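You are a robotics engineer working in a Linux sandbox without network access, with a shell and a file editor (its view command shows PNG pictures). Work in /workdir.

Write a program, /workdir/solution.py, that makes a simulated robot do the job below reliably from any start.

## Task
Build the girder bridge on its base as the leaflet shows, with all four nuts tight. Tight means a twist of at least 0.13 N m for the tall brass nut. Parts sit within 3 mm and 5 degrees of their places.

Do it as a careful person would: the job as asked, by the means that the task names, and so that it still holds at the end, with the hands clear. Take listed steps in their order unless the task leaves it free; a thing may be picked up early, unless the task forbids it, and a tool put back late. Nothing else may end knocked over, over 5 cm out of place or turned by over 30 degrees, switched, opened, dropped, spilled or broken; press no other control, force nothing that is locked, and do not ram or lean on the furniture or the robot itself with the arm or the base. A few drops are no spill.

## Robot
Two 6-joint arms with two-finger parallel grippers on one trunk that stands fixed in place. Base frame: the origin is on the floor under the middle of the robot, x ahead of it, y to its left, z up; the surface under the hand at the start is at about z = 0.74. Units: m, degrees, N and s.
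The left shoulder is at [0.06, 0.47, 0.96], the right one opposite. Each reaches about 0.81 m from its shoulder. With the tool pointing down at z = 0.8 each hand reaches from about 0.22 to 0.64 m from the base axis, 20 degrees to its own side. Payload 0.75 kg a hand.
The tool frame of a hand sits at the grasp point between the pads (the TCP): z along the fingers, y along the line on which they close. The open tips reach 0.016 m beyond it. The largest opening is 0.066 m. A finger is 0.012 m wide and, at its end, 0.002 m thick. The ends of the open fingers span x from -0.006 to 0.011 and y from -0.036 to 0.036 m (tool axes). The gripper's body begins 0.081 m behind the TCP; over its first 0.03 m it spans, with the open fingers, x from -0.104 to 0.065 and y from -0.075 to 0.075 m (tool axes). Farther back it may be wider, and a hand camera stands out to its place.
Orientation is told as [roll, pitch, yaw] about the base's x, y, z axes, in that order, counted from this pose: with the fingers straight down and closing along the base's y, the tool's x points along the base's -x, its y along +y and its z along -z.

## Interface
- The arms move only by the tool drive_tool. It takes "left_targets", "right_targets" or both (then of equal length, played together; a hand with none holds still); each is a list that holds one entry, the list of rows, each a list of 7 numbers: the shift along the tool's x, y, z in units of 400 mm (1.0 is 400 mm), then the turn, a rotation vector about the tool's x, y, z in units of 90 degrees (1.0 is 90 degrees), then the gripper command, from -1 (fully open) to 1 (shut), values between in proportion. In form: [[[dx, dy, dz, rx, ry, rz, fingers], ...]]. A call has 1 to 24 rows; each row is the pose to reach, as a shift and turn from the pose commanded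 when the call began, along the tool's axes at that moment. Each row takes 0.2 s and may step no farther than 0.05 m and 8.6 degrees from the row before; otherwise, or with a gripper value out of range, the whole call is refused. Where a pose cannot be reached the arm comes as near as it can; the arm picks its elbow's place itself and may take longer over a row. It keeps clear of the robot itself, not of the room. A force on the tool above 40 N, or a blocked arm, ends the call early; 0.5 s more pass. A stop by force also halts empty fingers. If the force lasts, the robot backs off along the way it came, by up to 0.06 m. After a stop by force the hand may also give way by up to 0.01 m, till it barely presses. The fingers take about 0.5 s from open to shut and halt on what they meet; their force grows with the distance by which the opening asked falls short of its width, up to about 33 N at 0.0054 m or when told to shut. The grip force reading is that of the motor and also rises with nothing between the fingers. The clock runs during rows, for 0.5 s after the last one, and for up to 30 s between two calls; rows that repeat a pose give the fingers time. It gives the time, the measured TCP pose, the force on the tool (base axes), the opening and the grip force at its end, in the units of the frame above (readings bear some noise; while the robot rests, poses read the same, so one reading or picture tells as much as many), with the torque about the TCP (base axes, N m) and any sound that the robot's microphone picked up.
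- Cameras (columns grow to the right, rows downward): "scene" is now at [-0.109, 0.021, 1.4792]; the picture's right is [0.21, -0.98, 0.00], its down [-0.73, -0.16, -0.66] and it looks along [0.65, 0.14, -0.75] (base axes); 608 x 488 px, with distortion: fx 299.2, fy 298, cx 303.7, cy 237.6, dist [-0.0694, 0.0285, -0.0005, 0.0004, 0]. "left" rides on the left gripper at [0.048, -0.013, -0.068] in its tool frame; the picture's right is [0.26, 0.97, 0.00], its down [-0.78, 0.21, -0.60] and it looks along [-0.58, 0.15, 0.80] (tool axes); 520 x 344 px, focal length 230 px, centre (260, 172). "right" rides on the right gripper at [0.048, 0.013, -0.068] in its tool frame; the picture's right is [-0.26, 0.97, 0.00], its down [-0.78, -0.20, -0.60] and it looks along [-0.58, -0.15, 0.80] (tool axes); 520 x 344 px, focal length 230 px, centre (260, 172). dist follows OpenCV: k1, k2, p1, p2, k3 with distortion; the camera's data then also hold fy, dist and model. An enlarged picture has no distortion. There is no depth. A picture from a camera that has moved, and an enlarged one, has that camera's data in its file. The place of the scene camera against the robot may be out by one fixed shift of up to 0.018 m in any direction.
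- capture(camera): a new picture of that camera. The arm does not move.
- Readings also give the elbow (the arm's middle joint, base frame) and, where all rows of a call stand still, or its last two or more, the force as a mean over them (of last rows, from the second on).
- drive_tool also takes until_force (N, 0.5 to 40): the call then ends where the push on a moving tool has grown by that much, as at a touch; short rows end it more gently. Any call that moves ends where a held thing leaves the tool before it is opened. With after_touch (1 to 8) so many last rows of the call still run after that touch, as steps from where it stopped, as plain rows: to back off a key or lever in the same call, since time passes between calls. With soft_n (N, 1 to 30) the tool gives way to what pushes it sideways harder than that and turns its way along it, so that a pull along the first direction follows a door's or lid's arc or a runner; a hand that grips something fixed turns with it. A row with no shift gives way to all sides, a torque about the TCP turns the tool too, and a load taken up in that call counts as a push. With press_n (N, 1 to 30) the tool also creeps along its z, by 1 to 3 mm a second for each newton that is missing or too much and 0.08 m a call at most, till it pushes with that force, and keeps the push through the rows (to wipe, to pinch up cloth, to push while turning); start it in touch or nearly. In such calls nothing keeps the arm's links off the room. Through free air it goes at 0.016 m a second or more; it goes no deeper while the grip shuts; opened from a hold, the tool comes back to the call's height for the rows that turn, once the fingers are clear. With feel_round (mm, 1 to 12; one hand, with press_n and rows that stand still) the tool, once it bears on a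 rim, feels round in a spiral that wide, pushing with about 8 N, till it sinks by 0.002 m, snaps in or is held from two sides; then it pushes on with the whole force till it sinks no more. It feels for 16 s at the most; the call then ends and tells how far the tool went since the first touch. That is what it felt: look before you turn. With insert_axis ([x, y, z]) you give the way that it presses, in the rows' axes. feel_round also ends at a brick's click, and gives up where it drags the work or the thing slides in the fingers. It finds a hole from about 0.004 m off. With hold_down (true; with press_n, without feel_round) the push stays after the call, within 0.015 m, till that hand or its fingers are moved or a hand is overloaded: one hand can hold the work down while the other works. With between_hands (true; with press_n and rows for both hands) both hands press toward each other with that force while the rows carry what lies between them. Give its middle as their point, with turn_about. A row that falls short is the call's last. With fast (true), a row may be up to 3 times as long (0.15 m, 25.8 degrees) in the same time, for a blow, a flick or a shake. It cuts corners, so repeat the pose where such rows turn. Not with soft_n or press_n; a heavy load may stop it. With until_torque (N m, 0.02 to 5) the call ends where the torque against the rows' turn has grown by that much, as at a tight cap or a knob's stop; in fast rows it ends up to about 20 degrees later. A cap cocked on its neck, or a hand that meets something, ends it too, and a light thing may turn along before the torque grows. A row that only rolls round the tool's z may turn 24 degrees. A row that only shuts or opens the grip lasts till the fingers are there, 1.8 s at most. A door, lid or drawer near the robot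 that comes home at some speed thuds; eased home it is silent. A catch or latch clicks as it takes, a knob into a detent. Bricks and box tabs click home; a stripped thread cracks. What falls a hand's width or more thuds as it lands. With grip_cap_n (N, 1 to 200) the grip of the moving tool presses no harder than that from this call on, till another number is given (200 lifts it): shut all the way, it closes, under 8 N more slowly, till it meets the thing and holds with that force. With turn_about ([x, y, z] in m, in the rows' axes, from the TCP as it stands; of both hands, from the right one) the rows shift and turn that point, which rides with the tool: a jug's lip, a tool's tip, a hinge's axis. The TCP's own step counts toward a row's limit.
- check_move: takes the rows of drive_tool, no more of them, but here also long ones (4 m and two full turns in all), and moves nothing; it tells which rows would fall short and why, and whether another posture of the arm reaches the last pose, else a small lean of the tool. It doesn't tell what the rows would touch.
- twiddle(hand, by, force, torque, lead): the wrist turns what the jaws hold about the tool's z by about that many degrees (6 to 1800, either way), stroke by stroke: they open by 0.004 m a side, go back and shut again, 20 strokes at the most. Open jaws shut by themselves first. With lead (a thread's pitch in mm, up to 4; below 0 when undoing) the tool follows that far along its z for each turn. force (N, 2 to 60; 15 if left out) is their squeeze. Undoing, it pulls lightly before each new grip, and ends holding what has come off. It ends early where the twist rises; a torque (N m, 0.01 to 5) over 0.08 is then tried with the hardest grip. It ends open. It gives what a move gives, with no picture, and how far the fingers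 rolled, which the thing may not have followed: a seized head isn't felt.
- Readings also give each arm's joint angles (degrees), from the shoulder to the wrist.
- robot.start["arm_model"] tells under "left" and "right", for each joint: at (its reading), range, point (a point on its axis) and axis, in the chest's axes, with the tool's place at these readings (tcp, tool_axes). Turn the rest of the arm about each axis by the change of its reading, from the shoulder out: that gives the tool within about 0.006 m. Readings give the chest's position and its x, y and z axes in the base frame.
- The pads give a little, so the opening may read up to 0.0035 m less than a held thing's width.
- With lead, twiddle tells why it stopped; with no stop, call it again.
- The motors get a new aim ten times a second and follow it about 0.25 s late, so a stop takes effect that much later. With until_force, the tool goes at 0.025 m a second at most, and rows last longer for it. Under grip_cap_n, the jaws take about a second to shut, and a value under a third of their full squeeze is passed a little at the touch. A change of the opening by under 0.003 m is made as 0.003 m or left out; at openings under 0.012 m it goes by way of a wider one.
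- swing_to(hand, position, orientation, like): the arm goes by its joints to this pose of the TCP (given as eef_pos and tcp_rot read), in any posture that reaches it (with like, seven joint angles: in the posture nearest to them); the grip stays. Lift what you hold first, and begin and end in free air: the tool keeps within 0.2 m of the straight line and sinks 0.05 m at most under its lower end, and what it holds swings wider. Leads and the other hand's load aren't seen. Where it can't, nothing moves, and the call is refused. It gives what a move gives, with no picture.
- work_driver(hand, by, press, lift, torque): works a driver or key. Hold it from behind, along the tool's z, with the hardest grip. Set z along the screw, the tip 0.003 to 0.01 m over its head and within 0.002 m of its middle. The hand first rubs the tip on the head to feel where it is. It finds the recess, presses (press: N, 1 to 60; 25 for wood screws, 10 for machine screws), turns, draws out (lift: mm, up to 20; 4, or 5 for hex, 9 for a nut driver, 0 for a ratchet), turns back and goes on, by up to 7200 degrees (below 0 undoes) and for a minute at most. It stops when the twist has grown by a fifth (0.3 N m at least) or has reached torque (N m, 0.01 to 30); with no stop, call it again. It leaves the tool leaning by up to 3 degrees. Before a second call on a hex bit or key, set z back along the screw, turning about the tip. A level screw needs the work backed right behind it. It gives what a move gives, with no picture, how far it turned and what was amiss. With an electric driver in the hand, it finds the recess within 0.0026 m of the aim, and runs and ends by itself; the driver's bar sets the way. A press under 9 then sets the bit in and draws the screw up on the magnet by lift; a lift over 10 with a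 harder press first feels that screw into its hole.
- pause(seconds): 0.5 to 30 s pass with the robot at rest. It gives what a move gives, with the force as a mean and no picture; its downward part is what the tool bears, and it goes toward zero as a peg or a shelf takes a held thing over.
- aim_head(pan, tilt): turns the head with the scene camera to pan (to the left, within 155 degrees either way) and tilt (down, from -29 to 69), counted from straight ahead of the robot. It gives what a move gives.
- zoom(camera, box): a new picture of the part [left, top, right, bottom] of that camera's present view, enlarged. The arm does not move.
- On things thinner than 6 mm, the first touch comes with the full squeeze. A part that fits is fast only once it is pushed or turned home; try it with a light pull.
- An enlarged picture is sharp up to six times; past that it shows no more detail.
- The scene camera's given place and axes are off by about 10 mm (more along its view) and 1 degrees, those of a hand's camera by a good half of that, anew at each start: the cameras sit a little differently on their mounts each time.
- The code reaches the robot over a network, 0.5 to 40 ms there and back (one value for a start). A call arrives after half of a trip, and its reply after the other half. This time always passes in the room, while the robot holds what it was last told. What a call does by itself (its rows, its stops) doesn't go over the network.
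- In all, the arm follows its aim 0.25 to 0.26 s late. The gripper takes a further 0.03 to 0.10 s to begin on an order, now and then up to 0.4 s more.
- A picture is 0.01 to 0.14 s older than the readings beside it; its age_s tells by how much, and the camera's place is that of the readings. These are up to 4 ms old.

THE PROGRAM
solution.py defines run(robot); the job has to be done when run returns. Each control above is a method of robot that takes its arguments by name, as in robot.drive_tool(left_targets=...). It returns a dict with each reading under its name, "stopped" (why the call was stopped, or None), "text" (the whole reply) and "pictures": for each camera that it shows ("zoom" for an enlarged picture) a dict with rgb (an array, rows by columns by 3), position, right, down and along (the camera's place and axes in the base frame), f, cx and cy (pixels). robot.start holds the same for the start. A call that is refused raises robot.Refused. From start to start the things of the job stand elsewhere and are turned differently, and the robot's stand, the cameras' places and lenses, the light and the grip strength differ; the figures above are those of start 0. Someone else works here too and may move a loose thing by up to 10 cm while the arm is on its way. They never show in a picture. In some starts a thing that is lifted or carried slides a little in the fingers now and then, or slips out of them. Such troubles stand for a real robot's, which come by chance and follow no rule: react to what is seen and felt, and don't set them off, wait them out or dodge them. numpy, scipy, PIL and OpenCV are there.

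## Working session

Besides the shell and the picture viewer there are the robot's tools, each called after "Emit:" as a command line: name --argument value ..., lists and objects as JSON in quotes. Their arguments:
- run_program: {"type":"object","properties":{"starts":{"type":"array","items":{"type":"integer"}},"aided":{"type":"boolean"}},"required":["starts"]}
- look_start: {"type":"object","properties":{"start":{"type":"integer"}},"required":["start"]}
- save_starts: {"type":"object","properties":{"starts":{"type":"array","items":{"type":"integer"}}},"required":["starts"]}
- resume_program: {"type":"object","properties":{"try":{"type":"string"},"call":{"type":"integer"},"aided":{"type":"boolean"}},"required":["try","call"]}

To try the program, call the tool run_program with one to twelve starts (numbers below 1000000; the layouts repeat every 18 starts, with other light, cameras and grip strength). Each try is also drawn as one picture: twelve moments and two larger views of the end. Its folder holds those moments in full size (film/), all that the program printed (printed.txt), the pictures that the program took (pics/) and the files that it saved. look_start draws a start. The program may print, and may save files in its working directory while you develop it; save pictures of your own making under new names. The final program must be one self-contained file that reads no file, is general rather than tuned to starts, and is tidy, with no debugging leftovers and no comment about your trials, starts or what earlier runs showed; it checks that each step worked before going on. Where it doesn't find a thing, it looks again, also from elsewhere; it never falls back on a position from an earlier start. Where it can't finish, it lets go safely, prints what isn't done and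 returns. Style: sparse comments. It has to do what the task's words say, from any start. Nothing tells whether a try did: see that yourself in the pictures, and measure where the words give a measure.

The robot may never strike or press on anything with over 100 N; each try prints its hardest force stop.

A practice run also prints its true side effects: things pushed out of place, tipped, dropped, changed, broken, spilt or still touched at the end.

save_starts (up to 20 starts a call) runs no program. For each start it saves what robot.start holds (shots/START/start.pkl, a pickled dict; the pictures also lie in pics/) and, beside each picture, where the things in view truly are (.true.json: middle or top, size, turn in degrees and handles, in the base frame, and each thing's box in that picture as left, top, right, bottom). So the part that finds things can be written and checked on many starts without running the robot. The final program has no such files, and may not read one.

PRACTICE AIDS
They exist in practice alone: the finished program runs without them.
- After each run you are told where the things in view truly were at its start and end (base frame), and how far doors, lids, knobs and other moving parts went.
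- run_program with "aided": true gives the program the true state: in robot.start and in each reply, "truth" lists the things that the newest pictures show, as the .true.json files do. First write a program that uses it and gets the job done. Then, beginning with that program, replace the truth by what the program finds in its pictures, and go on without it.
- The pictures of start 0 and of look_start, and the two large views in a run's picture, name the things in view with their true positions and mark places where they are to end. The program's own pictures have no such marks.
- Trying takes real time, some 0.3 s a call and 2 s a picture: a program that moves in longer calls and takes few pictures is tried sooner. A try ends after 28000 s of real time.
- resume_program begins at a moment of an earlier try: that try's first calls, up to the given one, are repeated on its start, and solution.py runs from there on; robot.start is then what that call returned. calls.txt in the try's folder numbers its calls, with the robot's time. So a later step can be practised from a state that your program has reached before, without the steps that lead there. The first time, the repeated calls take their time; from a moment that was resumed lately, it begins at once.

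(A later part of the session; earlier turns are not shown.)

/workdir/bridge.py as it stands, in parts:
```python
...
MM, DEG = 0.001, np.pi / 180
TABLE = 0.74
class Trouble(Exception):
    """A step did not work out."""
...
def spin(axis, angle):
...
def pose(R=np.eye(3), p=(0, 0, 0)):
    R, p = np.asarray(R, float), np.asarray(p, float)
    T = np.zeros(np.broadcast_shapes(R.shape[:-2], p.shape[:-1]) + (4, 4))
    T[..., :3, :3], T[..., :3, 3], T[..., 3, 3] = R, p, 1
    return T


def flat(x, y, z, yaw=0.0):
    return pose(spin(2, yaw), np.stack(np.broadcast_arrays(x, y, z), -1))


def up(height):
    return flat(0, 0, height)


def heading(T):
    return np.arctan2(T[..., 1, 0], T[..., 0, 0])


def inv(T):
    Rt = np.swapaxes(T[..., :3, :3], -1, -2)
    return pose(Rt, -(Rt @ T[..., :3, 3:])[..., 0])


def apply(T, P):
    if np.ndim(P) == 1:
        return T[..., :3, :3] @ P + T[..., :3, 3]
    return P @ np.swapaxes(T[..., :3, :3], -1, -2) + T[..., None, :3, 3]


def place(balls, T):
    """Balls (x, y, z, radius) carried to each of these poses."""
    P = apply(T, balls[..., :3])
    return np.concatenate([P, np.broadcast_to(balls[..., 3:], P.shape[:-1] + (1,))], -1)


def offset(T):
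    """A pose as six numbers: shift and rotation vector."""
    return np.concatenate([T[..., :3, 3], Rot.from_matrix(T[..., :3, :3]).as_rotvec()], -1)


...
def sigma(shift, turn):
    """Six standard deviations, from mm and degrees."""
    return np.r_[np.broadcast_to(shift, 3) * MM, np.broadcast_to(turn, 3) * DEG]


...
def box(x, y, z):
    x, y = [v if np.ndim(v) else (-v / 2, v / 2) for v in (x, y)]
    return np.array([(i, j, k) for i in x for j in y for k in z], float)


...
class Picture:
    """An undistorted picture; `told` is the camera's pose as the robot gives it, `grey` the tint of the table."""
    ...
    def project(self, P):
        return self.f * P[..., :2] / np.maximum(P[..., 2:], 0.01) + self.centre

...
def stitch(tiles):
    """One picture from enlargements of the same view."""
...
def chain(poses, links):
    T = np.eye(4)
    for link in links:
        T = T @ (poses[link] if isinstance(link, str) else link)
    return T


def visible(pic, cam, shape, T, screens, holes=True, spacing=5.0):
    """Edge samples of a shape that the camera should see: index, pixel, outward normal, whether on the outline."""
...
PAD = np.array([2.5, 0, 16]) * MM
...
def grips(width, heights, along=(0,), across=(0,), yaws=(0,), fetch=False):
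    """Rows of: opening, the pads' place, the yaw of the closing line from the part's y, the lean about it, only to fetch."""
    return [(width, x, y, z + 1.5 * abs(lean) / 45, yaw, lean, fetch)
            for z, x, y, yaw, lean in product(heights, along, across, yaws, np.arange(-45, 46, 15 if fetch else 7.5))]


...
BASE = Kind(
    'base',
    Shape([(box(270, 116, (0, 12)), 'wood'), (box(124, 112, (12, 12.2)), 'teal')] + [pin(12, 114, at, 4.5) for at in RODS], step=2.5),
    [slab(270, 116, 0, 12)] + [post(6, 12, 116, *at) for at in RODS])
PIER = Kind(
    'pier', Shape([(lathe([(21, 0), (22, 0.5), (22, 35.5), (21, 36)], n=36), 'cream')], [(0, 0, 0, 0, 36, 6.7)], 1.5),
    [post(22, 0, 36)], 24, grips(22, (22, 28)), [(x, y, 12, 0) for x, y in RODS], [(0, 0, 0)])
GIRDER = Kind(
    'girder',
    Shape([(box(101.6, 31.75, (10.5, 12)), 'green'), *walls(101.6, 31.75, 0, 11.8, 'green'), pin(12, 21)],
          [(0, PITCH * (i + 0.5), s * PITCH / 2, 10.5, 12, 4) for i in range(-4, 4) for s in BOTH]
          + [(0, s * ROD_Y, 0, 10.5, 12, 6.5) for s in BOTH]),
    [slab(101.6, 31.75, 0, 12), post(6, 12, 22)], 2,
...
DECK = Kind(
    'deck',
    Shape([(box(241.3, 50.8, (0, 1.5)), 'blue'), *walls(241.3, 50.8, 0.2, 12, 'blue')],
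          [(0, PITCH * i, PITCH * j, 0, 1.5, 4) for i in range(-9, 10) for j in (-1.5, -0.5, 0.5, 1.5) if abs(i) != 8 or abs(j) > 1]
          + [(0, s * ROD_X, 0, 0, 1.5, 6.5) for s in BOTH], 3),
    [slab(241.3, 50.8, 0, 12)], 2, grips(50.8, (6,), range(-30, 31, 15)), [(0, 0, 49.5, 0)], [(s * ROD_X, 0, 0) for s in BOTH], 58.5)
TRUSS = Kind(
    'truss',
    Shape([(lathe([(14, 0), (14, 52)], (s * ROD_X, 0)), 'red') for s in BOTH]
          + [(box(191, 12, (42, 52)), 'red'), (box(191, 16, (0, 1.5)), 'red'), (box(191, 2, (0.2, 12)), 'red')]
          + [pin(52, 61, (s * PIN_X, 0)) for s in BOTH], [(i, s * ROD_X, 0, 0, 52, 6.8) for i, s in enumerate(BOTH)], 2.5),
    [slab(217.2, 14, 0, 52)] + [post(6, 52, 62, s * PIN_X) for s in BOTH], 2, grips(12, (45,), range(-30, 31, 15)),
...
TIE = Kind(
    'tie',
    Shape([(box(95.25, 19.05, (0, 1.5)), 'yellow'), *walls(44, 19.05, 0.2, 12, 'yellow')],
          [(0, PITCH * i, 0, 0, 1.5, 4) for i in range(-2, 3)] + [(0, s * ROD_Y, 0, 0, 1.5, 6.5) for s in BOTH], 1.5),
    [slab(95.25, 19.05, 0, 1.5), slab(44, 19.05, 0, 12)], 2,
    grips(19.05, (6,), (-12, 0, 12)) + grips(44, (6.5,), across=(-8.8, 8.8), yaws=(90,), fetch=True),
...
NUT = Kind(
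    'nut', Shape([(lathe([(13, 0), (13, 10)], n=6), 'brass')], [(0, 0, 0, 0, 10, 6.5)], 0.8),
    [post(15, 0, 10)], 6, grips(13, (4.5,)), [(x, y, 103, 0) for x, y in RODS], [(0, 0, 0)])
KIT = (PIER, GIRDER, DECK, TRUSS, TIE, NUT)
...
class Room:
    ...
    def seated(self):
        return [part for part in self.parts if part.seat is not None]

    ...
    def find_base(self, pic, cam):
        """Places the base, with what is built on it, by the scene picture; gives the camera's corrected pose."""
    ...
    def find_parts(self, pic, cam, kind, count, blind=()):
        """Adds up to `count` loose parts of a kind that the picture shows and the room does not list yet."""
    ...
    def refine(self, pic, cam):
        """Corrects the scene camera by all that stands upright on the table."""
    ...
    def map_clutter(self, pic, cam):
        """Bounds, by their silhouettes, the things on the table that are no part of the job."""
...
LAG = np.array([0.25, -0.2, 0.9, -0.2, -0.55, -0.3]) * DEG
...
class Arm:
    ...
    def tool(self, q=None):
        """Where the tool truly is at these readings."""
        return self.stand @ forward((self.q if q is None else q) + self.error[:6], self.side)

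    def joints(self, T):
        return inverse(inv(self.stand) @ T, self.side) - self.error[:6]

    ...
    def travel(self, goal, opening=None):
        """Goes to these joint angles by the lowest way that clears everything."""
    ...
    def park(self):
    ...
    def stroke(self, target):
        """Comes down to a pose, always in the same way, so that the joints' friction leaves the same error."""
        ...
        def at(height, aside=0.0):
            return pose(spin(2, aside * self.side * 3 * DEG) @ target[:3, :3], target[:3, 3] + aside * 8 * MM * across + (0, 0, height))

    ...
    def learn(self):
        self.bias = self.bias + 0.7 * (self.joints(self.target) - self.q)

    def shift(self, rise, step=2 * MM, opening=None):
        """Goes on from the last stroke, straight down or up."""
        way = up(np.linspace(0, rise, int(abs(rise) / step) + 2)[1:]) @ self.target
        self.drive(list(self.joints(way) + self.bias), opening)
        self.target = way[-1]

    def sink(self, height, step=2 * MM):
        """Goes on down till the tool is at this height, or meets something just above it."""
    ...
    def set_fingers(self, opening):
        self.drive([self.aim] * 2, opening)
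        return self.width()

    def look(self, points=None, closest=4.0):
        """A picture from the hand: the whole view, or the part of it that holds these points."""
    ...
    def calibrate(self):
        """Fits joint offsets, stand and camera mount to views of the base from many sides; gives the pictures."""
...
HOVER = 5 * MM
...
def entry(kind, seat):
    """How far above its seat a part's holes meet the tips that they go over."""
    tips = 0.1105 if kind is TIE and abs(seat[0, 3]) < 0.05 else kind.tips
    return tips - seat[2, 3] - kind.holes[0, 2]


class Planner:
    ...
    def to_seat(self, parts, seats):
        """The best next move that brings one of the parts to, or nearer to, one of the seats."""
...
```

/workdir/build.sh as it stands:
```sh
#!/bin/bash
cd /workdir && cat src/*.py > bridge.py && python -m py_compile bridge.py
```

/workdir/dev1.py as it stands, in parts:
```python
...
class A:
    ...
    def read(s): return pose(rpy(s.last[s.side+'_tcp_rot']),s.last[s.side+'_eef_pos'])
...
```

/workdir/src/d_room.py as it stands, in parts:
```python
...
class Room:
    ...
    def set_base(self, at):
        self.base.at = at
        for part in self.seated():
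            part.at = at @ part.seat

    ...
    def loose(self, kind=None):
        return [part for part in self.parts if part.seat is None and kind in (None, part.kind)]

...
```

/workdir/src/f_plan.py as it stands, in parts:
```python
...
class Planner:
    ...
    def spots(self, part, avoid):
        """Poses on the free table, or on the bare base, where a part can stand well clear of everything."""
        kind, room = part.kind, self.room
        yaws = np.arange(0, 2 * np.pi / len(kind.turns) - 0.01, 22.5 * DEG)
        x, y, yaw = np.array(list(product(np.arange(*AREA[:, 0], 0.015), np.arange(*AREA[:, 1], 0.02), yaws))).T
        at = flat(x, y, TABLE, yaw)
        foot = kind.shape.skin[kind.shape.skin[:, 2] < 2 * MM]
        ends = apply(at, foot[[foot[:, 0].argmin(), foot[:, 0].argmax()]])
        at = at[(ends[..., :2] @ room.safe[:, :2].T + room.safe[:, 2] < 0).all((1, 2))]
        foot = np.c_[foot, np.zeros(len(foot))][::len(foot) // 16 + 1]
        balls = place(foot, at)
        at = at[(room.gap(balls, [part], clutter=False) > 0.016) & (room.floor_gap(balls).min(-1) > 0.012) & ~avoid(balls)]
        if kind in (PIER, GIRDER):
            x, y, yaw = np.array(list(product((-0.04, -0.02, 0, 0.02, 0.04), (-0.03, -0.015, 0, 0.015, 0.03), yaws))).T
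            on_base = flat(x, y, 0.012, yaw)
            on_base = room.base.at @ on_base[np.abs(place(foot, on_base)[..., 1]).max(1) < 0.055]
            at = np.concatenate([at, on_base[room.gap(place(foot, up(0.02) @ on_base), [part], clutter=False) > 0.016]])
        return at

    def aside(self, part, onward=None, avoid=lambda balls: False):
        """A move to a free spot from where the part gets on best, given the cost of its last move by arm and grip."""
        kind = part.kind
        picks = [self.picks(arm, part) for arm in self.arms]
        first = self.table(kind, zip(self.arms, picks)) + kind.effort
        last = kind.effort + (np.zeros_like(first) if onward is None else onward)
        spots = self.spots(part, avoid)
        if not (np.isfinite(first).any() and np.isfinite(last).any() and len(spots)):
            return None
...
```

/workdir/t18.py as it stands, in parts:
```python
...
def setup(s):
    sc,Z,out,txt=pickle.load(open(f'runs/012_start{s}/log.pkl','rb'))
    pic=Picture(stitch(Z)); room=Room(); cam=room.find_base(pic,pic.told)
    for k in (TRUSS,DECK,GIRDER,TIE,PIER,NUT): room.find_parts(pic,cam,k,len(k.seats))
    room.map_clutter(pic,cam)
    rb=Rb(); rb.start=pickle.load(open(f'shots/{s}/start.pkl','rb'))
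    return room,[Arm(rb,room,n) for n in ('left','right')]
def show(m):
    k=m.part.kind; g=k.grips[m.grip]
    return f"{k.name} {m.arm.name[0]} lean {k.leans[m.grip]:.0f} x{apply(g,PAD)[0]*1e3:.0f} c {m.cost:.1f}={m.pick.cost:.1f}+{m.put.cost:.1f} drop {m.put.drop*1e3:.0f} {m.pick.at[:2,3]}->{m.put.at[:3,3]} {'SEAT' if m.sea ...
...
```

```bash
cd /workdir && cat > t19.py <<'E'
from t18 import *
for s,k in ((15,PIER),(7,GIRDER)):
    room,arms=setup(s); P=Planner(room,arms)
    if k is GIRDER:
        for p,st in zip(room.loose(PIER),PIER.seats): p.seat=st
        room.set_base(room.base.at)
    part=max(room.loose(k),key=lambda p:p.at[0,3])
    oh=P.holds; n=[0]
    def h(arm,kind,at,rise,but=(),grips=None,*a,**kw):
        r=oh(arm,kind,at,rise,but,grips,*a,**kw); n[0]+=1
        if n[0]<24: print(arm.name,at[:3,3],round(heading(at)/DEG),len(r),[(int(kind.leans[g]),round(float(v.cost),1)) for g,v in r.items()][:8])
        return r
    P.holds=h
    seat=k.seats[3] if k is PIER else k.seats[0]
    m=P.to_seat([part],[seat]); print(m and show(m),n)
E
python t19.py
```

```text
left [0.585 0.236 0.74 ] -1 26 [(-45, 0.5), (-37, 0.4), (-30, 0.2), (-22, 0.0), (-15, 0.0), (-7, 0.0), (0, 0.0), (7, 0.2)]
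right [0.585 0.236 0.74 ] -1 0 []
left [ 0.565 -0.335  0.752] -90 0 []
right [ 0.565 -0.335  0.752] -90 26 [(-45, 0.5), (-37, 0.5), (-30, 0.4), (-22, 0.2), (-15, 0.0), (-7, 0.0), (0, 0.0), (7, 0.0)]
left [0.585 0.236 0.74 ] -1 26 [(-45, 0.5), (-37, 0.4), (-30, 0.2), (-22, 0.0), (-15, 0.0), (-7, 0.0), (0, 0.0), (7, 0.2)]
right [0.585 0.236 0.74 ] -1 0 []
None [6]
left [0.698 0.315 0.74 ] 89 16 [(-45, 4.4), (-30, 4.4), (30, 4.5), (45, 4.4), (-45, 5.4), (-30, 4.0), (30, 4.6), (45, 5.6)]
right [0.698 0.315 0.74 ] 89 0 []
left [0.562 0.025 0.778] 0 31 [(-45, 0.4), (-37, 0.3), (-30, 0.2), (-22, 2.6), (-45, 0.4), (-37, 0.3), (-30, 0.3), (37, 3.3)]
right [0.562 0.025 0.778] 0 2 [(-45, 0.5), (45, 0.5)]
left [0.698 0.315 0.74 ] 89 16 [(-45, 4.4), (-30, 4.4), (30, 4.5), (45, 4.4), (-45, 5.4), (-30, 4.0), (30, 4.6), (45, 5.6)]
right [0.698 0.315 0.74 ] 89 0 []
left [ 0.31 -0.08  0.74] 90 6 [(-45, 4.7), (-30, 4.8), (30, 4.9), (45, 4.6), (-45, 7.2), (45, 7.1)]
right [ 0.31 -0.08  0.74] 90 10 [(-45, 5.1), (-30, 5.0), (30, 4.9), (45, 4.7), (-45, 7.4), (45, 6.9), (-45, 7.2), (45, 6.8)]
left [ 0.31 -0.08  0.74] 90 6 [(-45, 4.7), (-30, 4.8), (30, 4.9), (45, 4.6), (-45, 7.2), (45, 7.1)]
right [ 0.31 -0.08  0.74] 90 10 [(-45, 5.1), (-30, 5.0), (30, 4.9), (45, 4.7), (-45, 7.4), (45, 6.9), (-45, 7.2), (45, 6.8)]
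left [ 0.31 -0.08  0.74] 90 6 [(-45, 4.7), (-30, 4.8), (30, 4.9), (45, 4.6), (-45, 7.2), (45, 7.1)]
right [ 0.31 -0.08  0.74] 90 10 [(-45, 5.1), (-30, 5.0), (30, 4.9), (45, 4.7), (-45, 7.4), (45, 6.9), (-45, 7.2), (45, 6.8)]
left [ 0.31 -0.08  0.74] 90 6 [(-45, 4.7), (-30, 4.8), (30, 4.9), (45, 4.6), (-45, 7.2), (45, 7.1)]
right [ 0.31 -0.08  0.74] 90 10 [(-45, 5.1), (-30, 5.0), (30, 4.9), (45, 4.7), (-45, 7.4), (45, 6.9), (-45, 7.2), (45, 6.8)]
left [ 0.31 -0.08  0.74] 90 6 [(-45, 4.7), (-30, 4.8), (30, 4.9), (45, 4.6), (-45, 7.2), (45, 7.1)]
right [ 0.31 -0.08  0.74] 90 10 [(-45, 5.1), (-30, 5.0), (30, 4.9), (45, 4.7), (-45, 7.4), (45, 6.9), (-45, 7.2), (45, 6.8)]
left [ 0.31 -0.08  0.74] 90 6 [(-45, 4.7), (-30, 4.8), (30, 4.9), (45, 4.6), (-45, 7.2), (45, 7.1)]
right [ 0.31 -0.08  0.74] 90 10 [(-45, 5.1), (-30, 5.0), (30, 4.9), (45, 4.7), (-45, 7.4), (45, 6.9), (-45, 7.2), (45, 6.8)]
left [ 0.31 -0.08  0.74] 90 6 [(-45, 4.7), (-30, 4.8), (30, 4.9), (45, 4.6), (-45, 7.2), (45, 7.1)]
right [ 0.31 -0.08  0.74] 90 10 [(-45, 5.1), (-30, 5.0), (30, 4.9), (45, 4.7), (-45, 7.4), (45, 6.9), (-45, 7.2), (45, 6.8)]
left [ 0.31 -0.08  0.74] 90 6 [(-45, 4.7), (-30, 4.8), (30, 4.9), (45, 4.6), (-45, 7.2), (45, 7.1)]
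right [ 0.31 -0.08  0.74] 90 10 [(-45, 5.1), (-30, 5.0), (30, 4.9), (45, 4.7), (-45, 7.4), (45, 6.9), (-45, 7.2), (45, 6.8)]
left [ 0.31 -0.08  0.74] 90 6 [(-45, 4.7), (-30, 4.8), (30, 4.9), (45, 4.6), (-45, 7.2), (45, 7.1)]
girder l lean 45 x0 c 28.6=2.3+0.6 drop 0 [0.698 0.315]->[ 0.548 -0.037  0.752]  [104]
```

```bash
cd /workdir && python - <<'E'
p='/workdir/src/f_plan.py'; s=open(p).read()
s=s.replace("avoid=lambda balls: False","avoid=None")
s=s.replace(""" > 0.012) & ~avoid(balls)]""",""" > 0.012)]
        if avoid:
            at = at[~avoid(place(foot, at))]""")
open(p,'w').write(s)
E
./build.sh; python t18.py 3 4 7 9 10 12 14 15 16 | grep -v "pier.*SEAT"
```

```text
== 3 [ 0.515 -0.297] [5, 282]
   pier l lean -38 x-2 c 2.7=0.0+0.0 drop 0 [0.676 0.134]->[ 0.505 -0.06   0.74 ]  0.5
   girder r lean -15 x0 c 0.3=0.0+0.0 drop 0 [ 0.558 -0.1  ]->[ 0.519 -0.398  0.778] SEAT 0.1
   girder l lean -30 x-12 c 2.4=0.1+0.1 drop 0 [0.595 0.056]->[ 0.49 -0.08  0.74]  0.4
   girder r lean 0 x0 c 0.1=0.1+0.0 drop 0 [ 0.49 -0.08]->[ 0.511 -0.195  0.777] SEAT 0.1
   deck r lean 0 x0 c 2.6=2.4+0.1 drop 0 [ 0.407 -0.276]->[ 0.515 -0.297  0.79 ] SEAT 0.1
== 4 [ 0.515 -0.081] [90, 205]
   pier l lean 0 x-2 c 1.0=0.0+0.0 drop 0 [0.427 0.326]->[0.265 0.02  0.74 ]  0.9
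   pier l lean 0 x-2 c 1.2=0.0+0.0 drop 0 [0.579 0.234]->[0.28 0.   0.74]  0.6
   girder r lean 0 x0 c 0.2=0.2+0.0 drop 0 [0.301 0.054]->[ 0.519 -0.183  0.778] SEAT 0.3
   girder l lean 22 x12 c 1.6=0.1+0.4 drop 0 [0.343 0.125]->[0.51  0.02  0.777] SEAT 0.1
   deck r lean -8 x0 c 0.3=0.1+0.2 drop 0 [ 0.4   -0.045]->[ 0.515 -0.081  0.79 ] SEAT 0.1
== 7 [ 0.563 -0.077] [70, 175]
   girder l lean -15 x0 c 5.3=0.0+0.0 drop 0 [0.563 0.126]->[0.385 0.08  0.74 ]  0.4
   girder r lean -15 x0 c 0.5=0.1+0.0 drop 0 [0.385 0.08 ]->[ 0.563 -0.178  0.777] SEAT 0.2
   girder l lean -30 x0 c 8.0=0.2+0.2 drop 0 [0.698 0.315]->[0.655 0.3   0.74 ]  0.3
   girder l lean -38 x0 c 2.4=0.4+0.2 drop 0 [0.655 0.3  ]->[0.562 0.025 0.778] SEAT 0.0
   deck r lean 22 x15 c 1.9=0.2+0.4 drop 0 [ 0.449 -0.171]->[ 0.563 -0.077  0.79 ] SEAT 0.1
== 9 [ 0.515 -0.071] [100, 201]
   pier l lean 0 x-2 c 0.5=0.0+0.0 drop 0 [0.385 0.202]->[0.34 0.04 0.74]  1.0
   pier l lean -15 x-2 c 1.2=0.1+0.0 drop 0 [0.579 0.095]->[0.34 0.04 0.74]  0.6
   girder l lean -22 x0 c 1.1=0.2+0.2 drop 0 [0.449 0.104]->[0.514 0.031 0.777] SEAT 0.3
   girder l lean 0 x0 c 2.9=0.1+0.0 drop 0 [0.465 0.278]->[0.37 0.14 0.74]  0.5
   girder r lean -30 x-12 c 1.9=0.1+0.3 drop 0 [0.37 0.14]->[ 0.517 -0.173  0.778] SEAT 0.1
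   deck r lean -15 x0 c 1.0=0.6+0.1 drop 0 [ 0.405 -0.079]->[ 0.515 -0.071  0.79 ] SEAT 0.1
== 10 [0.576 0.079] [164, 61]
   girder l lean -8 x0 c 0.2=0.1+0.0 drop 0 [0.443 0.244]->[0.576 0.18  0.778] SEAT 0.1
   girder l lean 45 x36 c 8.8=0.8+1.5 drop 5 [0.775 0.324]->[ 0.575 -0.023  0.777] SEAT 0.3
   deck l lean -30 x0 c 2.1=0.3+0.7 drop 0 [0.472 0.035]->[0.576 0.079 0.79 ] SEAT 0.1
== 12 [ 0.572 -0.075] [65, 164]
   pier l lean 0 x-2 c 1.0=0.0+0.0 drop 0 [0.339 0.302]->[0.37 0.04 0.74]  0.9
   pier l lean 0 x-2 c 1.3=0.0+0.0 drop 0 [0.465 0.217]->[0.385 0.04  0.74 ]  0.7
   girder l lean -38 x0 c 2.7=0.3+0.6 drop 0 [0.609 0.124]->[0.571 0.027 0.777] SEAT 0.1
   girder l lean 0 x0 c 1.4=0.0+0.0 drop 0 [0.467 0.132]->[0.31 0.12 0.74]  0.5
   girder r lean -15 x-12 c 0.8=0.0+0.0 drop 0 [0.31 0.12]->[ 0.573 -0.177  0.778] SEAT 0.1
   deck r lean -30 x-15 c 3.2=1.2+0.2 drop 0 [ 0.447 -0.035]->[ 0.572 -0.075  0.79 ] SEAT 0.1
== 14 [0.57  0.042] [128, 79]
   pier l lean 0 x-2 c 2.8=0.0+0.0 drop 0 [0.545 0.338]->[0.475 0.1   0.74 ]  0.6
   girder l lean 8 x0 c 1.2=0.5+0.6 drop 0 [0.341 0.191]->[0.563 0.143 0.777] SEAT 0.3
   girder l lean 30 x0 c 9.3=0.1+0.5 drop 0 [0.496 0.239]->[ 0.385 -0.1    0.74 ]  0.9
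   girder r lean -30 x0 c 2.5=1.3+0.1 drop 0 [ 0.385 -0.1  ]->[ 0.577 -0.06   0.778] SEAT 0.1
   deck l lean -30 x-15 c 2.6=0.3+0.4 drop 0 [0.429 0.026]->[0.57  0.042 0.789] SEAT 0.0
== 15 [ 0.526 -0.234] [16, 267]
   pier l lean 0 x-2 c 0.5=0.0+0.0 drop 0 [0.41 0.19]->[0.325 0.08  0.74 ]  1.0
   pier l lean 0 x-2 c 0.5=0.0+0.0 drop 0 [0.461 0.161]->[0.34 0.04 0.74]  0.7
   girder r lean -8 x0 c 0.3=0.2+0.0 drop 0 [ 0.431 -0.005]->[ 0.527 -0.335  0.777] SEAT 0.2
   girder r lean -30 x-12 c 2.0=0.2+0.2 drop 0 [ 0.597 -0.012]->[ 0.525 -0.132  0.778] SEAT 0.1
   deck r lean 0 x0 c 0.4=0.3+0.1 drop 0 [ 0.417 -0.199]->[ 0.526 -0.234  0.79 ] SEAT 0.1
== 16 [0.57  0.032] [133, 90]
   pier l lean 0 x-2 c 3.7=0.0+0.0 drop 0 [0.455 0.423]->[0.355 0.18  0.74 ]  0.8
   girder l lean -15 x0 c 0.4=0.0+0.1 drop 0 [0.587 0.253]->[0.568 0.133 0.777] SEAT 0.1
   girder l lean -45 x0 c 12.1=1.1+0.4 drop 0 [0.746 0.321]->[0.57  0.032 0.752]  0.6
   girder r lean -38 x0 c 3.0=1.0+0.2 drop 0 [0.57  0.032]->[ 0.571 -0.07   0.778] SEAT 0.0
   deck l lean 38 x0 c 3.2=0.4+1.0 drop 0 [0.447 0.11 ]->[0.57  0.032 0.79 ] SEAT 0.1
```

```bash
cd /workdir && wc -l src/*.py && cat src/f_plan.py | sed -n 1,200p
```

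```text
  118 src/a_kin.py
  299 src/b_vision.py
  125 src/c_parts.py
  181 src/d_room.py
  267 src/e_arm.py
  146 src/f_plan.py
 1136 total
# ---------------------------------------------------------------- choosing grips and places to set things down

HOVER = 5 * MM
RELAY = 3


class Hold:
    """A way to hold a part at a pose: how wide the fingers may open there, and how far above it they must let go."""

    def __init__(self, cost, at, opening, drop):
        self.cost, self.at, self.opening, self.drop = cost, at, opening, drop


class Move:
    def __init__(self, arm, part, grip, pick, put, seat=None):
        self.arm, self.part, self.grip, self.pick, self.put, self.seat = arm, part, grip, pick, put, seat
        self.cost = pick.cost + put.cost + part.kind.effort[grip]


def entry(kind, seat):
    """How far above its seat a part's holes meet the tips that they go over."""
    tips = 0.1105 if kind is TIE and abs(seat[0, 3]) < 0.05 else kind.tips
    return tips - seat[2, 3] - kind.holes[0, 2]


class Planner:
    def __init__(self, room, arms):
        self.room, self.arms = room, arms

    def reach(self, arm, kind, at, grips, rise, least_elbow):
        """The strain of holding a part at each pose, by grip and by turn of the part."""
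        T = (at[..., None, :, :] @ kind.turns)[..., None, :, :, :] @ kind.grips[grips, None]
        return np.maximum(strain(arm.joints(T), least_elbow), strain(arm.joints(up(rise) @ T), least_elbow - 3)), T

    def holds(self, arm, kind, at, rise, but=(), grips=None, drops=(0,), least_elbow=30):
        """For each grip that works, the best way to hold a part at a pose."""
        grips = np.arange(len(kind.grips)) if grips is None else np.array(grips, int)
        cost, T = self.reach(arm, kind, at, grips, rise, least_elbow)
        g, turn = np.nonzero(np.isfinite(cost + kind.effort[grips, None]))
        best = {}
        for drop, spare in product(drops, (7 * MM, 4 * MM)):
            extra = drop / 0.012 + (spare < 5 * MM) * 0.5
            worth = np.array([grips[a] not in best or best[grips[a]].cost > cost[a, b] + extra for a, b in zip(g, turn)], bool)
            if not worth.any():
                continue
            a, b = g[worth], turn[worth]
            opening = np.minimum(kind.widths[grips[a]] + 2 * spare, OPEN)
            balls = place(gripper(opening), up(drop) @ T[a, b])
            gap = self.room.gap(balls, but, 7 * MM, clutter=False)
            total = cost[a, b] + extra + np.square((7 * MM - gap) / (3.5 * MM)) + 4 * (self.room.clutter_gap(balls).min(-1) < 2 * MM)
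            for k in np.flatnonzero((gap > 1.5 * MM) & (balls[..., 2].min(-1) > TABLE + MM)):
                if grips[a[k]] not in best or total[k] < best[grips[a[k]]].cost:
                    best[grips[a[k]]] = Hold(total[k], at @ kind.turns[b[k]], opening[k], drop)
        return best

    def picks(self, arm, part, but=()):
        return self.holds(arm, part.kind, part.at, 0.04, [part, *but], least_elbow=20)

    def puts(self, arm, kind, seat, but=(), base=None, grips=None):
        drops = (0, 0.01, 0.02, 0.03) if kind is PIER else (0,) if kind is NUT else (0, 0.005)
        if grips is None:
            grips = np.flatnonzero(kind.leans == 0 if kind is NUT else kind.firm)
        return self.holds(arm, kind, (self.room.base.at if base is None else base) @ seat, entry(kind, seat) + 0.02, but, grips, drops)

    def to_seat(self, parts, seats):
        """The best next move that brings one of the parts to, or nearer to, one of the seats."""
        kind = parts[0].kind
        picks = {(arm, part): self.picks(arm, part) for arm in self.arms for part in parts}
        puts = {(arm, n): self.puts(arm, kind, seat) for arm in self.arms for n, seat in enumerate(seats)}
        moves = [Move(arm, part, grip, picks[arm, part][grip], put, seats[n]) for (arm, n), holds in puts.items()
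                 for part in parts for grip, put in holds.items() if grip in picks[arm, part]]
        best = min(moves, key=lambda move: move.cost, default=None)
        if best and best.cost < 7:
            return best
        onward = self.table(kind, [(arm, holds) for (arm, _), holds in puts.items()])
        for part in sorted(parts, key=lambda p: self.table(kind, [(arm, picks[arm, p]) for arm in self.arms]).min()):
            relay = self.aside(part, onward)
            if relay:
                return relay if best is None or relay.cost + RELAY < best.cost else best
        return best

    def table(self, kind, found):
        """The least cost by arm and grip, from (arm, holds) pairs."""
        cost = np.full((len(self.arms), len(kind.grips)), np.inf)
        for arm, holds in found:
            for grip, hold in holds.items():
                cost[self.arms.index(arm), grip] = min(cost[self.arms.index(arm), grip], hold.cost)
        return cost

    def spots(self, part, avoid):
        """Poses on the free table, or on the bare base, where a part can stand well clear of everything."""
        kind, room = part.kind, self.room
        yaws = np.arange(0, 2 * np.pi / len(kind.turns) - 0.01, 22.5 * DEG)
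        x, y, yaw = np.array(list(product(np.arange(*AREA[:, 0], 0.015), np.arange(*AREA[:, 1], 0.02), yaws))).T
        at = flat(x, y, TABLE, yaw)
        foot = kind.shape.skin[kind.shape.skin[:, 2] < 2 * MM]
        ends = apply(at, foot[[foot[:, 0].argmin(), foot[:, 0].argmax()]])
        at = at[(ends[..., :2] @ room.safe[:, :2].T + room.safe[:, 2] < 0).all((1, 2))]
        foot = np.c_[foot, np.zeros(len(foot))][::len(foot) // 16 + 1]
        balls = place(foot, at)
        at = at[(room.gap(balls, [part], clutter=False) > 0.016) & (room.floor_gap(balls).min(-1) > 0.012)]
        if avoid:
            at = at[~avoid(place(foot, at))]
        if kind in (PIER, GIRDER):
            x, y, yaw = np.array(list(product((-0.04, -0.02, 0, 0.02, 0.04), (-0.03, -0.015, 0, 0.015, 0.03), yaws))).T
            on_base = flat(x, y, 0.012, yaw)
            on_base = room.base.at @ on_base[np.abs(place(foot, on_base)[..., 1]).max(1) < 0.055]
            at = np.concatenate([at, on_base[room.gap(place(foot, up(0.02) @ on_base), [part], clutter=False) > 0.016]])
        return at

    def aside(self, part, onward=None, avoid=None):
        """A move to a free spot from where the part gets on best, given the cost of its last move by arm and grip."""
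        kind = part.kind
        picks = [self.picks(arm, part) for arm in self.arms]
        first = self.table(kind, zip(self.arms, picks)) + kind.effort
        last = kind.effort + (np.zeros_like(first) if onward is None else onward)
        spots = self.spots(part, avoid)
        if not (np.isfinite(first).any() and np.isfinite(last).any() and len(spots)):
            return None
        grips = set()
        for style, cost in product(np.unique(kind.styles), (*first, *last, kind.effort)):
            alike = np.flatnonzero(kind.styles == style)
            grips.add(alike[(cost[alike] + 1e-3 * kind.effort[alike]).clip(0, 1e3).argmin()])
        grips = sorted(grips)
        first, last = first[:, grips], last[:, grips]
        there = np.array([[self.reach(arm, kind, spots, [grip], 0.04, 24)[0].min((1, 2)) for grip in grips] for arm in self.arms])
        way = 3 * np.linalg.norm(spots[:, :2, 3] - part.at[:2, 3], axis=1)
        checked, doubt = {}, np.zeros(len(spots))
        for _ in range(80):
            rest = (there + last[..., None]).min((0, 1))
            hop = (there + doubt + rest).min(2) + kind.effort[grips] + 2 * RELAY
            total = first[..., None] + there + way + doubt + np.minimum(rest, (there + hop[..., None]).min((0, 1)))
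            a, g, k = np.unravel_index(total.argmin(), total.shape)
            if not np.isfinite(total[a, g, k]):
                break
            if k in checked:
                move = Move(self.arms[a], part, grips[g], picks[a][grips[g]], checked[k][a][grips[g]])
                move.cost = total[a, g, k]
                return move
            checked[k] = [self.holds(arm, kind, spots[k], 0.04, [part], grips, least_elbow=24) for arm in self.arms]
            there[..., k] = self.table(kind, zip(self.arms, checked[k]))[:, grips]
            doubt += 0.15 + 0.3 * (np.linalg.norm(spots[:, :2, 3] - spots[k, :2, 3], axis=1) < 0.025)
            doubt[list(checked)] = 0
        return None
```

```bash
cd /workdir
cat > src/g_hands.py <<'E'
# ---------------------------------------------------------------- taking a part, and putting it where it goes

PADS = pose(p=PAD)


def holes_miss(kind, at, goal):
    """How far a part's holes are, sideways, from where the goal has them; how far above; and the part's tilt."""
    d = apply(inv(goal) @ at, kind.holes) - kind.holes
    return np.linalg.norm(d[:, :2], axis=1).max(), d[:, 2].max(), np.arccos(min(goal[:3, 2] @ at[:3, 2], 1))


def surroundings(kind, at, margin):
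    return apply(at, box(*zip(kind.shape.low - margin, kind.shape.high + margin)))


class Hands:
    def __init__(self, room):
        self.room = room

    def screens(self, pic, but):
        return [(pic.fingers, [pic.tool], 1.5 * MM)] + self.room.screens(but)

    def built(self, but=None):
        """The base and its seated parts, as bodies to fit."""
        bodies = {part: (part.kind.shape, ['base', part.seat]) for part in self.room.seated() if part is not but}
        return {self.room.base: (BASE.shape, ['base']), **bodies}

    def locate(self, arm, part, search=(10, 7, 5, 3, 2, 1)):
        """Measures a loose part from the hand."""
        kind = part.kind
        pic = arm.look(surroundings(kind, part.at, (search[0] + 3) * MM))
        spread = sigma((10, 10, 1.2), (0.2, 0.2, 0.01 if kind.round else 10))
        fits = [fit([(pic, [pic.cam])], {part: (kind.shape, ['part'])}, self.screens(pic, [part]), {'part': part.at @ flat(0, 0, 0, turn * DEG)},
                    {'part': spread}, search) for turn in ((0, -20, 20) if kind is NUT and search[0] > 5 else (0,))]
        poses, _, seen = max(fits, key=lambda f: f[2][part])
        log('locate', kind.name, seen[part], offset(inv(part.at) @ poses['part']))  #DEV
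        if seen[part] < 0.6:
            raise Trouble(f'the {kind.name} is not where it was')
        part.at = flat(*poses['part'][:3, 3], heading(poses['part']))

    def take(self, move):
        """Picks the part up; False if it stands so differently that the grip has to be chosen anew."""
        arm, part, kind = move.arm, move.part, move.part.kind
        grip, width = kind.grips[move.grip], kind.widths[move.grip]
        part.at = planned = move.pick.at
        rise = kind.shape.high[2] + 8 * MM - apply(grip, np.array([(-0.0035, 0, 0.016), (0.0085, 0, 0.016)]))[:, 2].min()
        arm.travel(arm.joints(up(rise + 0.012) @ part.at @ grip), move.pick.opening)
        arm.bias = LAG
        for attempt in range(7):
            arm.stroke(up(rise) @ part.at @ grip)
            self.locate(arm, part, (10, 7, 5, 3, 2, 1) if attempt == 0 else (5, 3, 2, 1))
            change = offset(inv(planned) @ part.at)
            if np.linalg.norm(change[:2]) > 0.012 or abs(change[5]) > 8 * DEG:
                return False
            miss = offset(inv(up(rise) @ part.at @ grip @ PADS) @ arm.tool() @ PADS)
            aside = np.linalg.norm((apply(arm.tool(), PAD) - apply(part.at @ grip, PAD))[:2])
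            log(' align', aside * 1e3, miss, arm.q[2] / DEG)  #DEV
            if aside < (1.2 + 0.25 * attempt) * MM and np.linalg.norm(miss[3:]) < 2 * DEG:
                break
            arm.learn()
        else:
            raise Trouble(f'the {arm.name} hand does not settle over the {kind.name}')
        arm.sink((part.at @ grip)[2, 3], 3 * MM)
        miss = offset(inv(part.at @ grip @ PADS) @ arm.tool() @ PADS)
        log(' down', miss, (arm.tool() - part.at @ grip)[:3, 3] * 1e3)  #DEV
        if arm.tool()[2, 3] - (part.at @ grip)[2, 3] > 3.5 * MM:
            raise Trouble(f'the fingers do not get down round the {kind.name}')
        found = arm.set_fingers(0)
        log(' width', found * 1e3, width * 1e3, arm.reply[arm.name + '_grasp_force'])  #DEV
        if not -4.5 * MM < found - width < 3 * MM:
            arm.set_fingers(move.pick.opening)
            raise Trouble(f'the fingers shut on {found * 1000:.0f} mm, which is no {kind.name}')
        slide = inv(grip @ PADS) @ inv(part.at) @ arm.tool() @ PADS
        arm.grip = inv(grip @ PADS @ pose(spin(1, offset(slide)[4]), slide[:3, 3] * (1, 0, 1)) @ inv(PADS))
        arm.held, part.seat = part, None
        arm.shift(0.025, 4 * MM)
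        self.inspect(arm, loosely=True)
        return True

    def inspect(self, arm, base=None, loosely=False):
        """Measures how the part sits in the fingers and, given its last pose, where the base stands."""
        part, kind = arm.held, arm.held.kind
        points = surroundings(kind, arm.tool() @ arm.grip, (10 if loosely else 4) * MM)
        if base is not None:
            points = np.vstack([points, apply(arm.tool() @ arm.grip, kind.holes) - (0, 0, 0.03)])
        pictures = ([arm.look()] if base is not None else []) + [arm.look(points)]
        pic = pictures[-1]
        bodies = {part: (kind.shape, [pic.tool, PADS, 'slip', inv(PADS) @ arm.grip])}
        free = {'slip': sigma((3, 0.8, 3), (2, 8, 2))}
        if base is not None:
            bodies.update(self.built())
            free['base'] = sigma((4, 4, 1), (0.2, 0.2, 1.5))
        best = None
        for pivot, slide in [(0, 0)] + list(product((0, -12, 12, -25, 25, -40, 40), (0, 5))):
            start = {'slip': pose(spin(1, pivot * DEG), (0, 0, slide * MM)), 'base': base}
            search = (6, 4, 3, 2, 1, 0.6) if loosely or best else (3, 2, 1, 0.6)
            result = fit([(p, [p.cam]) for p in pictures], bodies, self.screens(pic, bodies), start, free, search)
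            best = result if best is None or result[2][part] > best[2][part] + 0.03 else best
            if best[2][part] > 0.8:
                break
        poses, spread, seen = best
        log(' inspect', [(t.kind.name[0], round(float(v), 2)) for t, v in seen.items() if v > 0], offset(poses['slip']), 'base', None if base is None else offset(inv(base) @ poses['base']))  #DEV
        if seen[part] < 0.5:
            raise Trouble(f'the {kind.name} is not to be seen in the fingers')
        arm.grip = PADS @ poses['slip'] @ inv(PADS) @ arm.grip
        if kind.round:  # a turn about its own axis cannot be seen
            arm.grip = arm.grip @ flat(0, 0, 0, np.arctan2(-arm.grip[1, 0], arm.grip[1, 1]))
        part.at = pic.tool @ arm.grip
        if base is not None:
            if max(seen[thing] for thing in self.built()) < 0.55:
                raise Trouble('the base is not where it was')
            self.room.set_base(flat(*poses['base'][:2, 3], TABLE, heading(poses['base'])))
        return poses['base']

    def release(self, arm, opening, rise):
        arm.set_fingers(opening)
        arm.held = None
        arm.shift(rise, 6 * MM)

    def set_down(self, move):
        arm, part, goal = move.arm, move.part, move.put.at
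        arm.travel(arm.joints(up(0.022) @ goal @ inv(arm.grip)))
        arm.bias = LAG
        for _ in range(4):
            arm.stroke(up(0.01) @ goal @ inv(arm.grip))
            self.inspect(arm)
            aside, _, tilt = holes_miss(part.kind, part.at, goal)
            if aside < 4 * MM and tilt < 1.5 * DEG:
                break
            arm.learn()
        lowest = apply(part.at, part.kind.shape.skin)[:, 2].min()
        left = arm.sink(arm.tool()[2, 3] - (lowest - goal[2, 3]) - 0.5 * MM)
        at = arm.tool() @ arm.grip
        log(' set down', left * 1e3, offset(inv(goal) @ at))  #DEV
        part.at = flat(*at[:2, 3], goal[2, 3], heading(at))
        self.release(arm, move.put.opening, 0.03)
        self.locate(arm, part)

    def thread(self, move):
        """Brings the held part's holes over their pins and lowers it till the pins are through them."""
        arm, part, kind = move.arm, move.part, move.part.kind
        base, depth = self.room.base.at, entry(kind, move.seat)
        seat = inv(base) @ move.put.at
        arm.travel(arm.joints(up(depth + HOVER + 0.012) @ base @ seat @ inv(arm.grip)))
        arm.bias = LAG
        for _ in range(4):
            for attempt in range(9):
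                arm.stroke(up(depth + HOVER) @ base @ seat @ inv(arm.grip))
                base = self.inspect(arm, base, attempt == 0)
                aside, above, tilt = holes_miss(kind, part.at, base @ seat)
                log(' over', aside * 1e3, (above - depth) * 1e3, tilt / DEG, (apply(inv(base @ seat) @ part.at, kind.holes) - kind.holes)[:, :2].ravel() * 1e3, arm.q[2] / DEG)  #DEV
                if aside < (0.6 + 0.08 * attempt) * MM and tilt < (1 + 0.1 * attempt) * DEG:
                    break
                arm.learn()
            aim = max(depth - 0.012, 0)
            arm.shift(aim - above)
            base = self.inspect(arm, base)
            aside, above, tilt = holes_miss(kind, part.at, base @ seat)
            log(' in', aside * 1e3, (above - depth) * 1e3, tilt / DEG, arm.reply[arm.name + '_ft_force'])  #DEV
            if aside < 1.5 * MM and above < min(aim + 5 * MM, depth - 3 * MM) and tilt < 4 * DEG:
                return base, above
            arm.shift(depth + HOVER + 0.005 - aim, 4 * MM)
        raise Trouble(f'the {kind.name} does not go over its pins')

    def seat(self, move):
        arm, part, kind = move.arm, move.part, move.part.kind
        base, above = self.thread(move)
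        left = arm.sink(arm.tool()[2, 3] - above + min(move.put.drop, above) + 0.5 * MM, 4 * MM)
        log(' seat', left * 1e3, holes_miss(kind, arm.tool() @ arm.grip, base @ move.seat @ inv(move.seat) @ inv(self.room.base.at) @ move.put.at), arm.reply[arm.name + '_ft_force'])  #DEV
        part.seat = move.seat
        self.release(arm, move.put.opening, 0.03)
        self.check(arm, part)

    def check(self, arm, part):
        """Makes sure that a part sits in its seat; if not, it counts as loose."""
        room, kind = self.room, part.kind
        seat, part.seat = part.seat, None
        pictures = [arm.look(), arm.look(surroundings(kind, room.base.at @ seat, 8 * MM))]
        bodies = {part: (kind.shape, ['base', seat, 'part']), **self.built()}
        free = {'part': sigma((1.5, 1.5, 5), (3, 3, 0.01 if kind.round else 2)), 'base': sigma((4, 4, 1), (0.2, 0.2, 1.5))}
        poses, _, seen = fit([(p, [p.cam]) for p in pictures], bodies, self.screens(pictures[0], bodies),
                             {'part': np.eye(4), 'base': room.base.at}, free, (6, 4, 3, 2, 1, 0.6))
        log(' check', seen[part], offset(poses['part']), 'base', seen[room.base], offset(inv(room.base.at) @ poses['base']))  #DEV
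        room.set_base(flat(*poses['base'][:2, 3], TABLE, heading(poses['base'])))
        part.at = room.base.at @ seat @ poses['part']
        aside, above, tilt = holes_miss(kind, poses['part'], np.eye(4))
        if seen[part] < 0.55 or max(aside, abs(above)) > 2 * MM or tilt > 3.5 * DEG:
            raise Trouble(f'the {kind.name} does not sit right')
        part.seat, part.at = seat, room.base.at @ seat


E
cat > src/h_job.py <<'E'
# ---------------------------------------------------------------- the job

class Job:
    def __init__(self, robot):
        self.robot, self.room = robot, Room()
        self.arms = [Arm(robot, self.room, name) for name in ('left', 'right')]
        self.planner, self.hands = Planner(self.room, self.arms), Hands(self.room)
        self.scene_cam = None

    def scene_picture(self):
        """The whole work area, pieced together from enlargements."""
        whole = self.robot.start['pictures']['scene']
        view, size = Picture(whole), np.array(whole['rgb'].shape[1::-1])
        uv = view.project(apply(inv(view.told), box((0.21, 0.86), (-0.66, 0.62), (TABLE + 0.02,))))
        low, high = np.maximum(uv.min(0), 0), np.minimum(uv.max(0), size)
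        tile = size * whole['f'] / 1200
        corners = product(*[np.linspace(a, b - t, int(np.ceil((b - a) / (0.92 * t)))) for a, b, t in zip(low, high, tile)])
        return Picture(stitch([self.robot.zoom(camera='scene', box=[*map(float, c), *map(float, c + tile)])['pictures']['zoom'] for c in corners]))

    def missing(self, kind):
        return len(kind.seats) - sum(part.kind is kind for part in self.room.parts)

    def survey(self):
        """Finds the base, the loose parts and the clutter afresh."""
        room = self.room
        for arm in self.arms:
            arm.park()
        pic = self.scene_picture()
        cam = room.find_base(pic, pic.told if self.scene_cam is None else self.scene_cam)
        room.parts = room.seated()
        for kind in (TRUSS, DECK, GIRDER, TIE, PIER, NUT):
            room.find_parts(pic, cam, kind, self.missing(kind))
        if self.scene_cam is None:
            cam = self.scene_cam = room.refine(pic, cam)
        room.map_clutter(pic, cam)
        log('survey', room.base.at[:2, 3] * 1e3, heading(room.base.at) / DEG, 'missing', [self.missing(k) for k in KIT])  #DEV

    def use(self, arm):
        for other in self.arms:
            if other is not arm:
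                other.park()
        return arm

    def prepare(self):
        self.survey()
        for arm in self.arms:
            for pic in self.use(arm).calibrate():
                for kind in KIT:
                    self.room.find_parts(pic, pic.cam, kind, self.missing(kind), [(pic.fingers, pic.tool)])
            log('calibrated', arm.error[:6] / DEG, arm.error[6:12], arm.error[12:], 'missing', [self.missing(k) for k in KIT])  #DEV

    def open_seats(self, kind):
        return [seat for seat in kind.seats if not any(part.kind is kind and np.allclose(part.seat, seat) for part in self.room.seated())]

    def carry(self, move):
        log(describe(move))  #DEV
        self.use(move.arm)
        if self.hands.take(move):
            if move.seat is None:
                self.hands.set_down(move)
            else:
                self.hands.seat(move)

    def step(self, kind):
        move = self.planner.to_seat(self.room.loose(kind), self.open_seats(kind))
        if move is None:
            raise Trouble(f'there is no way to bring a {kind.name} to its seat')
        self.carry(move)
E
cat > dev.py <<'E'
"""Dev harness: logging, overlays, checkpoints."""
import os,sys,pickle,time,json,builtins,traceback
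import numpy as np,cv2
import bridge
from bridge import *
np.set_printoptions(precision=1,suppress=True,linewidth=200)
S=dict(calls=0,clock=0,pics=0,n=0,t0=time.process_time())
def fmt(a):
    if isinstance(a,np.ndarray) and a.shape==(6,): return str(a*np.r_[[1e3]*3,[1/DEG]*3]) if np.abs(a[:3]).max()<0.2 and S.get('six',1) else str(a)
    if isinstance(a,(float,np.floating)): return f'{a:.2f}'
    if isinstance(a,tuple): return '('+' '.join(f'{v:.4f}' for v in a)+')'
    return str(a)
def log(*a):
    with open('log.txt','a') as f: print(f"[{S['calls']} {S['clock']:.0f}s o{S['n']}]",*map(fmt,a),file=f)
def describe(m):
    k=m.part.kind; g=k.grips[m.grip]
    return f"MOVE {k.name} {m.arm.name[0]} lean {k.leans[m.grip]:.0f} pad {apply(g,PAD)*1e3} c {m.cost:.1f}={m.pick.cost:.1f}+{m.put.cost:.1f} drop {m.put.drop*1e3:.0f} {m.pick.at[:2,3]*1e3}->{m.put.at[:3,3]*1e3} {'SEAT' if m.seat is not None else ''}"
bridge.log=log; bridge.describe=describe
class Proxy:
    def __init__(s,r): s.r=r; s.start=r.start; s.Refused=r.Refused
    def __getattr__(s,n):
        f=getattr(s.r,n)
        def g(**k):
            r=f(**k); S['calls']+=1; S['clock']=r.get('clock',S['clock']); S['last']=r
            extra=[l for l in r['text'].split('\n') if l and not l.startswith(('clock','left_','right_','chest','head pan','left joints','right joints'))]
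            if n not in('zoom','capture') and (r.get('stopped') or extra): log('!!',n,r.get('stopped'),extra)
            return r
        return g
def overlay(views,bodies,screens,poses):
    ims=[]
    for pic,mount in views:
        cam=chain(poses,mount); im=np.clip(pic.rgb,0,255).astype(np.uint8)[...,::-1].copy()
        pl={n:chain(poses,l) for n,(s,l) in bodies.items()}
        bl=[(s,chain(poses,l),m) for s,l,m in screens]+[(bodies[n][0],T,-1e-4) for n,T in pl.items()]
        for n,(s,l) in bodies.items():
            i,uv,nn,o=visible(pic,cam,s,pl[n],bl,spacing=5)
            for (u,v),oo in zip(uv,o): cv2.circle(im,(int(u*16),int(v*16)),12,(255,0,255) if oo else (255,255,0),-1,cv2.LINE_AA,4)
        ims.append(im)
    h=max(i.shape[0] for i in ims); return np.hstack([np.pad(i,((0,h-i.shape[0]),(0,0),(0,0))) for i in ims])
_fit=bridge.fit
def fit(views,bodies,screens,poses,free,search):
    r=_fit(views,bodies,screens,poses,free,search)
    if views[0][0].size[0]<700 and 'camera' not in free and S.get('draw',1):
        os.makedirs('o',exist_ok=True); S['n']+=1; cv2.imwrite(f"o/{S['n']}.jpg",overlay(views,bodies,screens,r[0]),[1,80])
    return r
bridge.fit=fit
KINDS={k.name:k for k in KIT+(BASE,)}
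class P(pickle.Pickler):
    def persistent_id(s,o): return 'robot' if isinstance(o,Proxy) else o.name if isinstance(o,Kind) else None
def save(job,tag=''):
    os.makedirs('ck',exist_ok=True); import gzip
    with gzip.open(f"ck/{S['calls']}.pkl",'wb',1) as f: P(f).dump(job)
    if not os.path.exists('ck/start.pkl'): pickle.dump(job.robot.start,open('ck/start.pkl','wb'))
    log('CHECKPOINT',tag,'cpu',time.process_time()-S['t0'])
def load(robot,run,call):
    import gzip
    class U(pickle.Unpickler):
        def persistent_load(s,p): return robot if p=='robot' else KINDS[p]
    robot.start=pickle.load(open(f'/workdir/runs/{run}/ck/start.pkl','rb')); S['calls']=call
    return U(gzip.open(f'/workdir/runs/{run}/ck/{call}.pkl')).load()
E
cat > solution.py <<'E'
import sys; sys.path.insert(0,'/workdir')
from dev import *
def run(robot):
    job=Job(Proxy(robot))
    try:
        job.prepare(); save(job)
        for kind in (PIER,GIRDER):
            while job.open_seats(kind):
                job.step(kind); save(job)
    except Exception:
        log(traceback.format_exc()); print(traceback.format_exc()[-300:])
E
./build.sh
```

```text
(no output)
```

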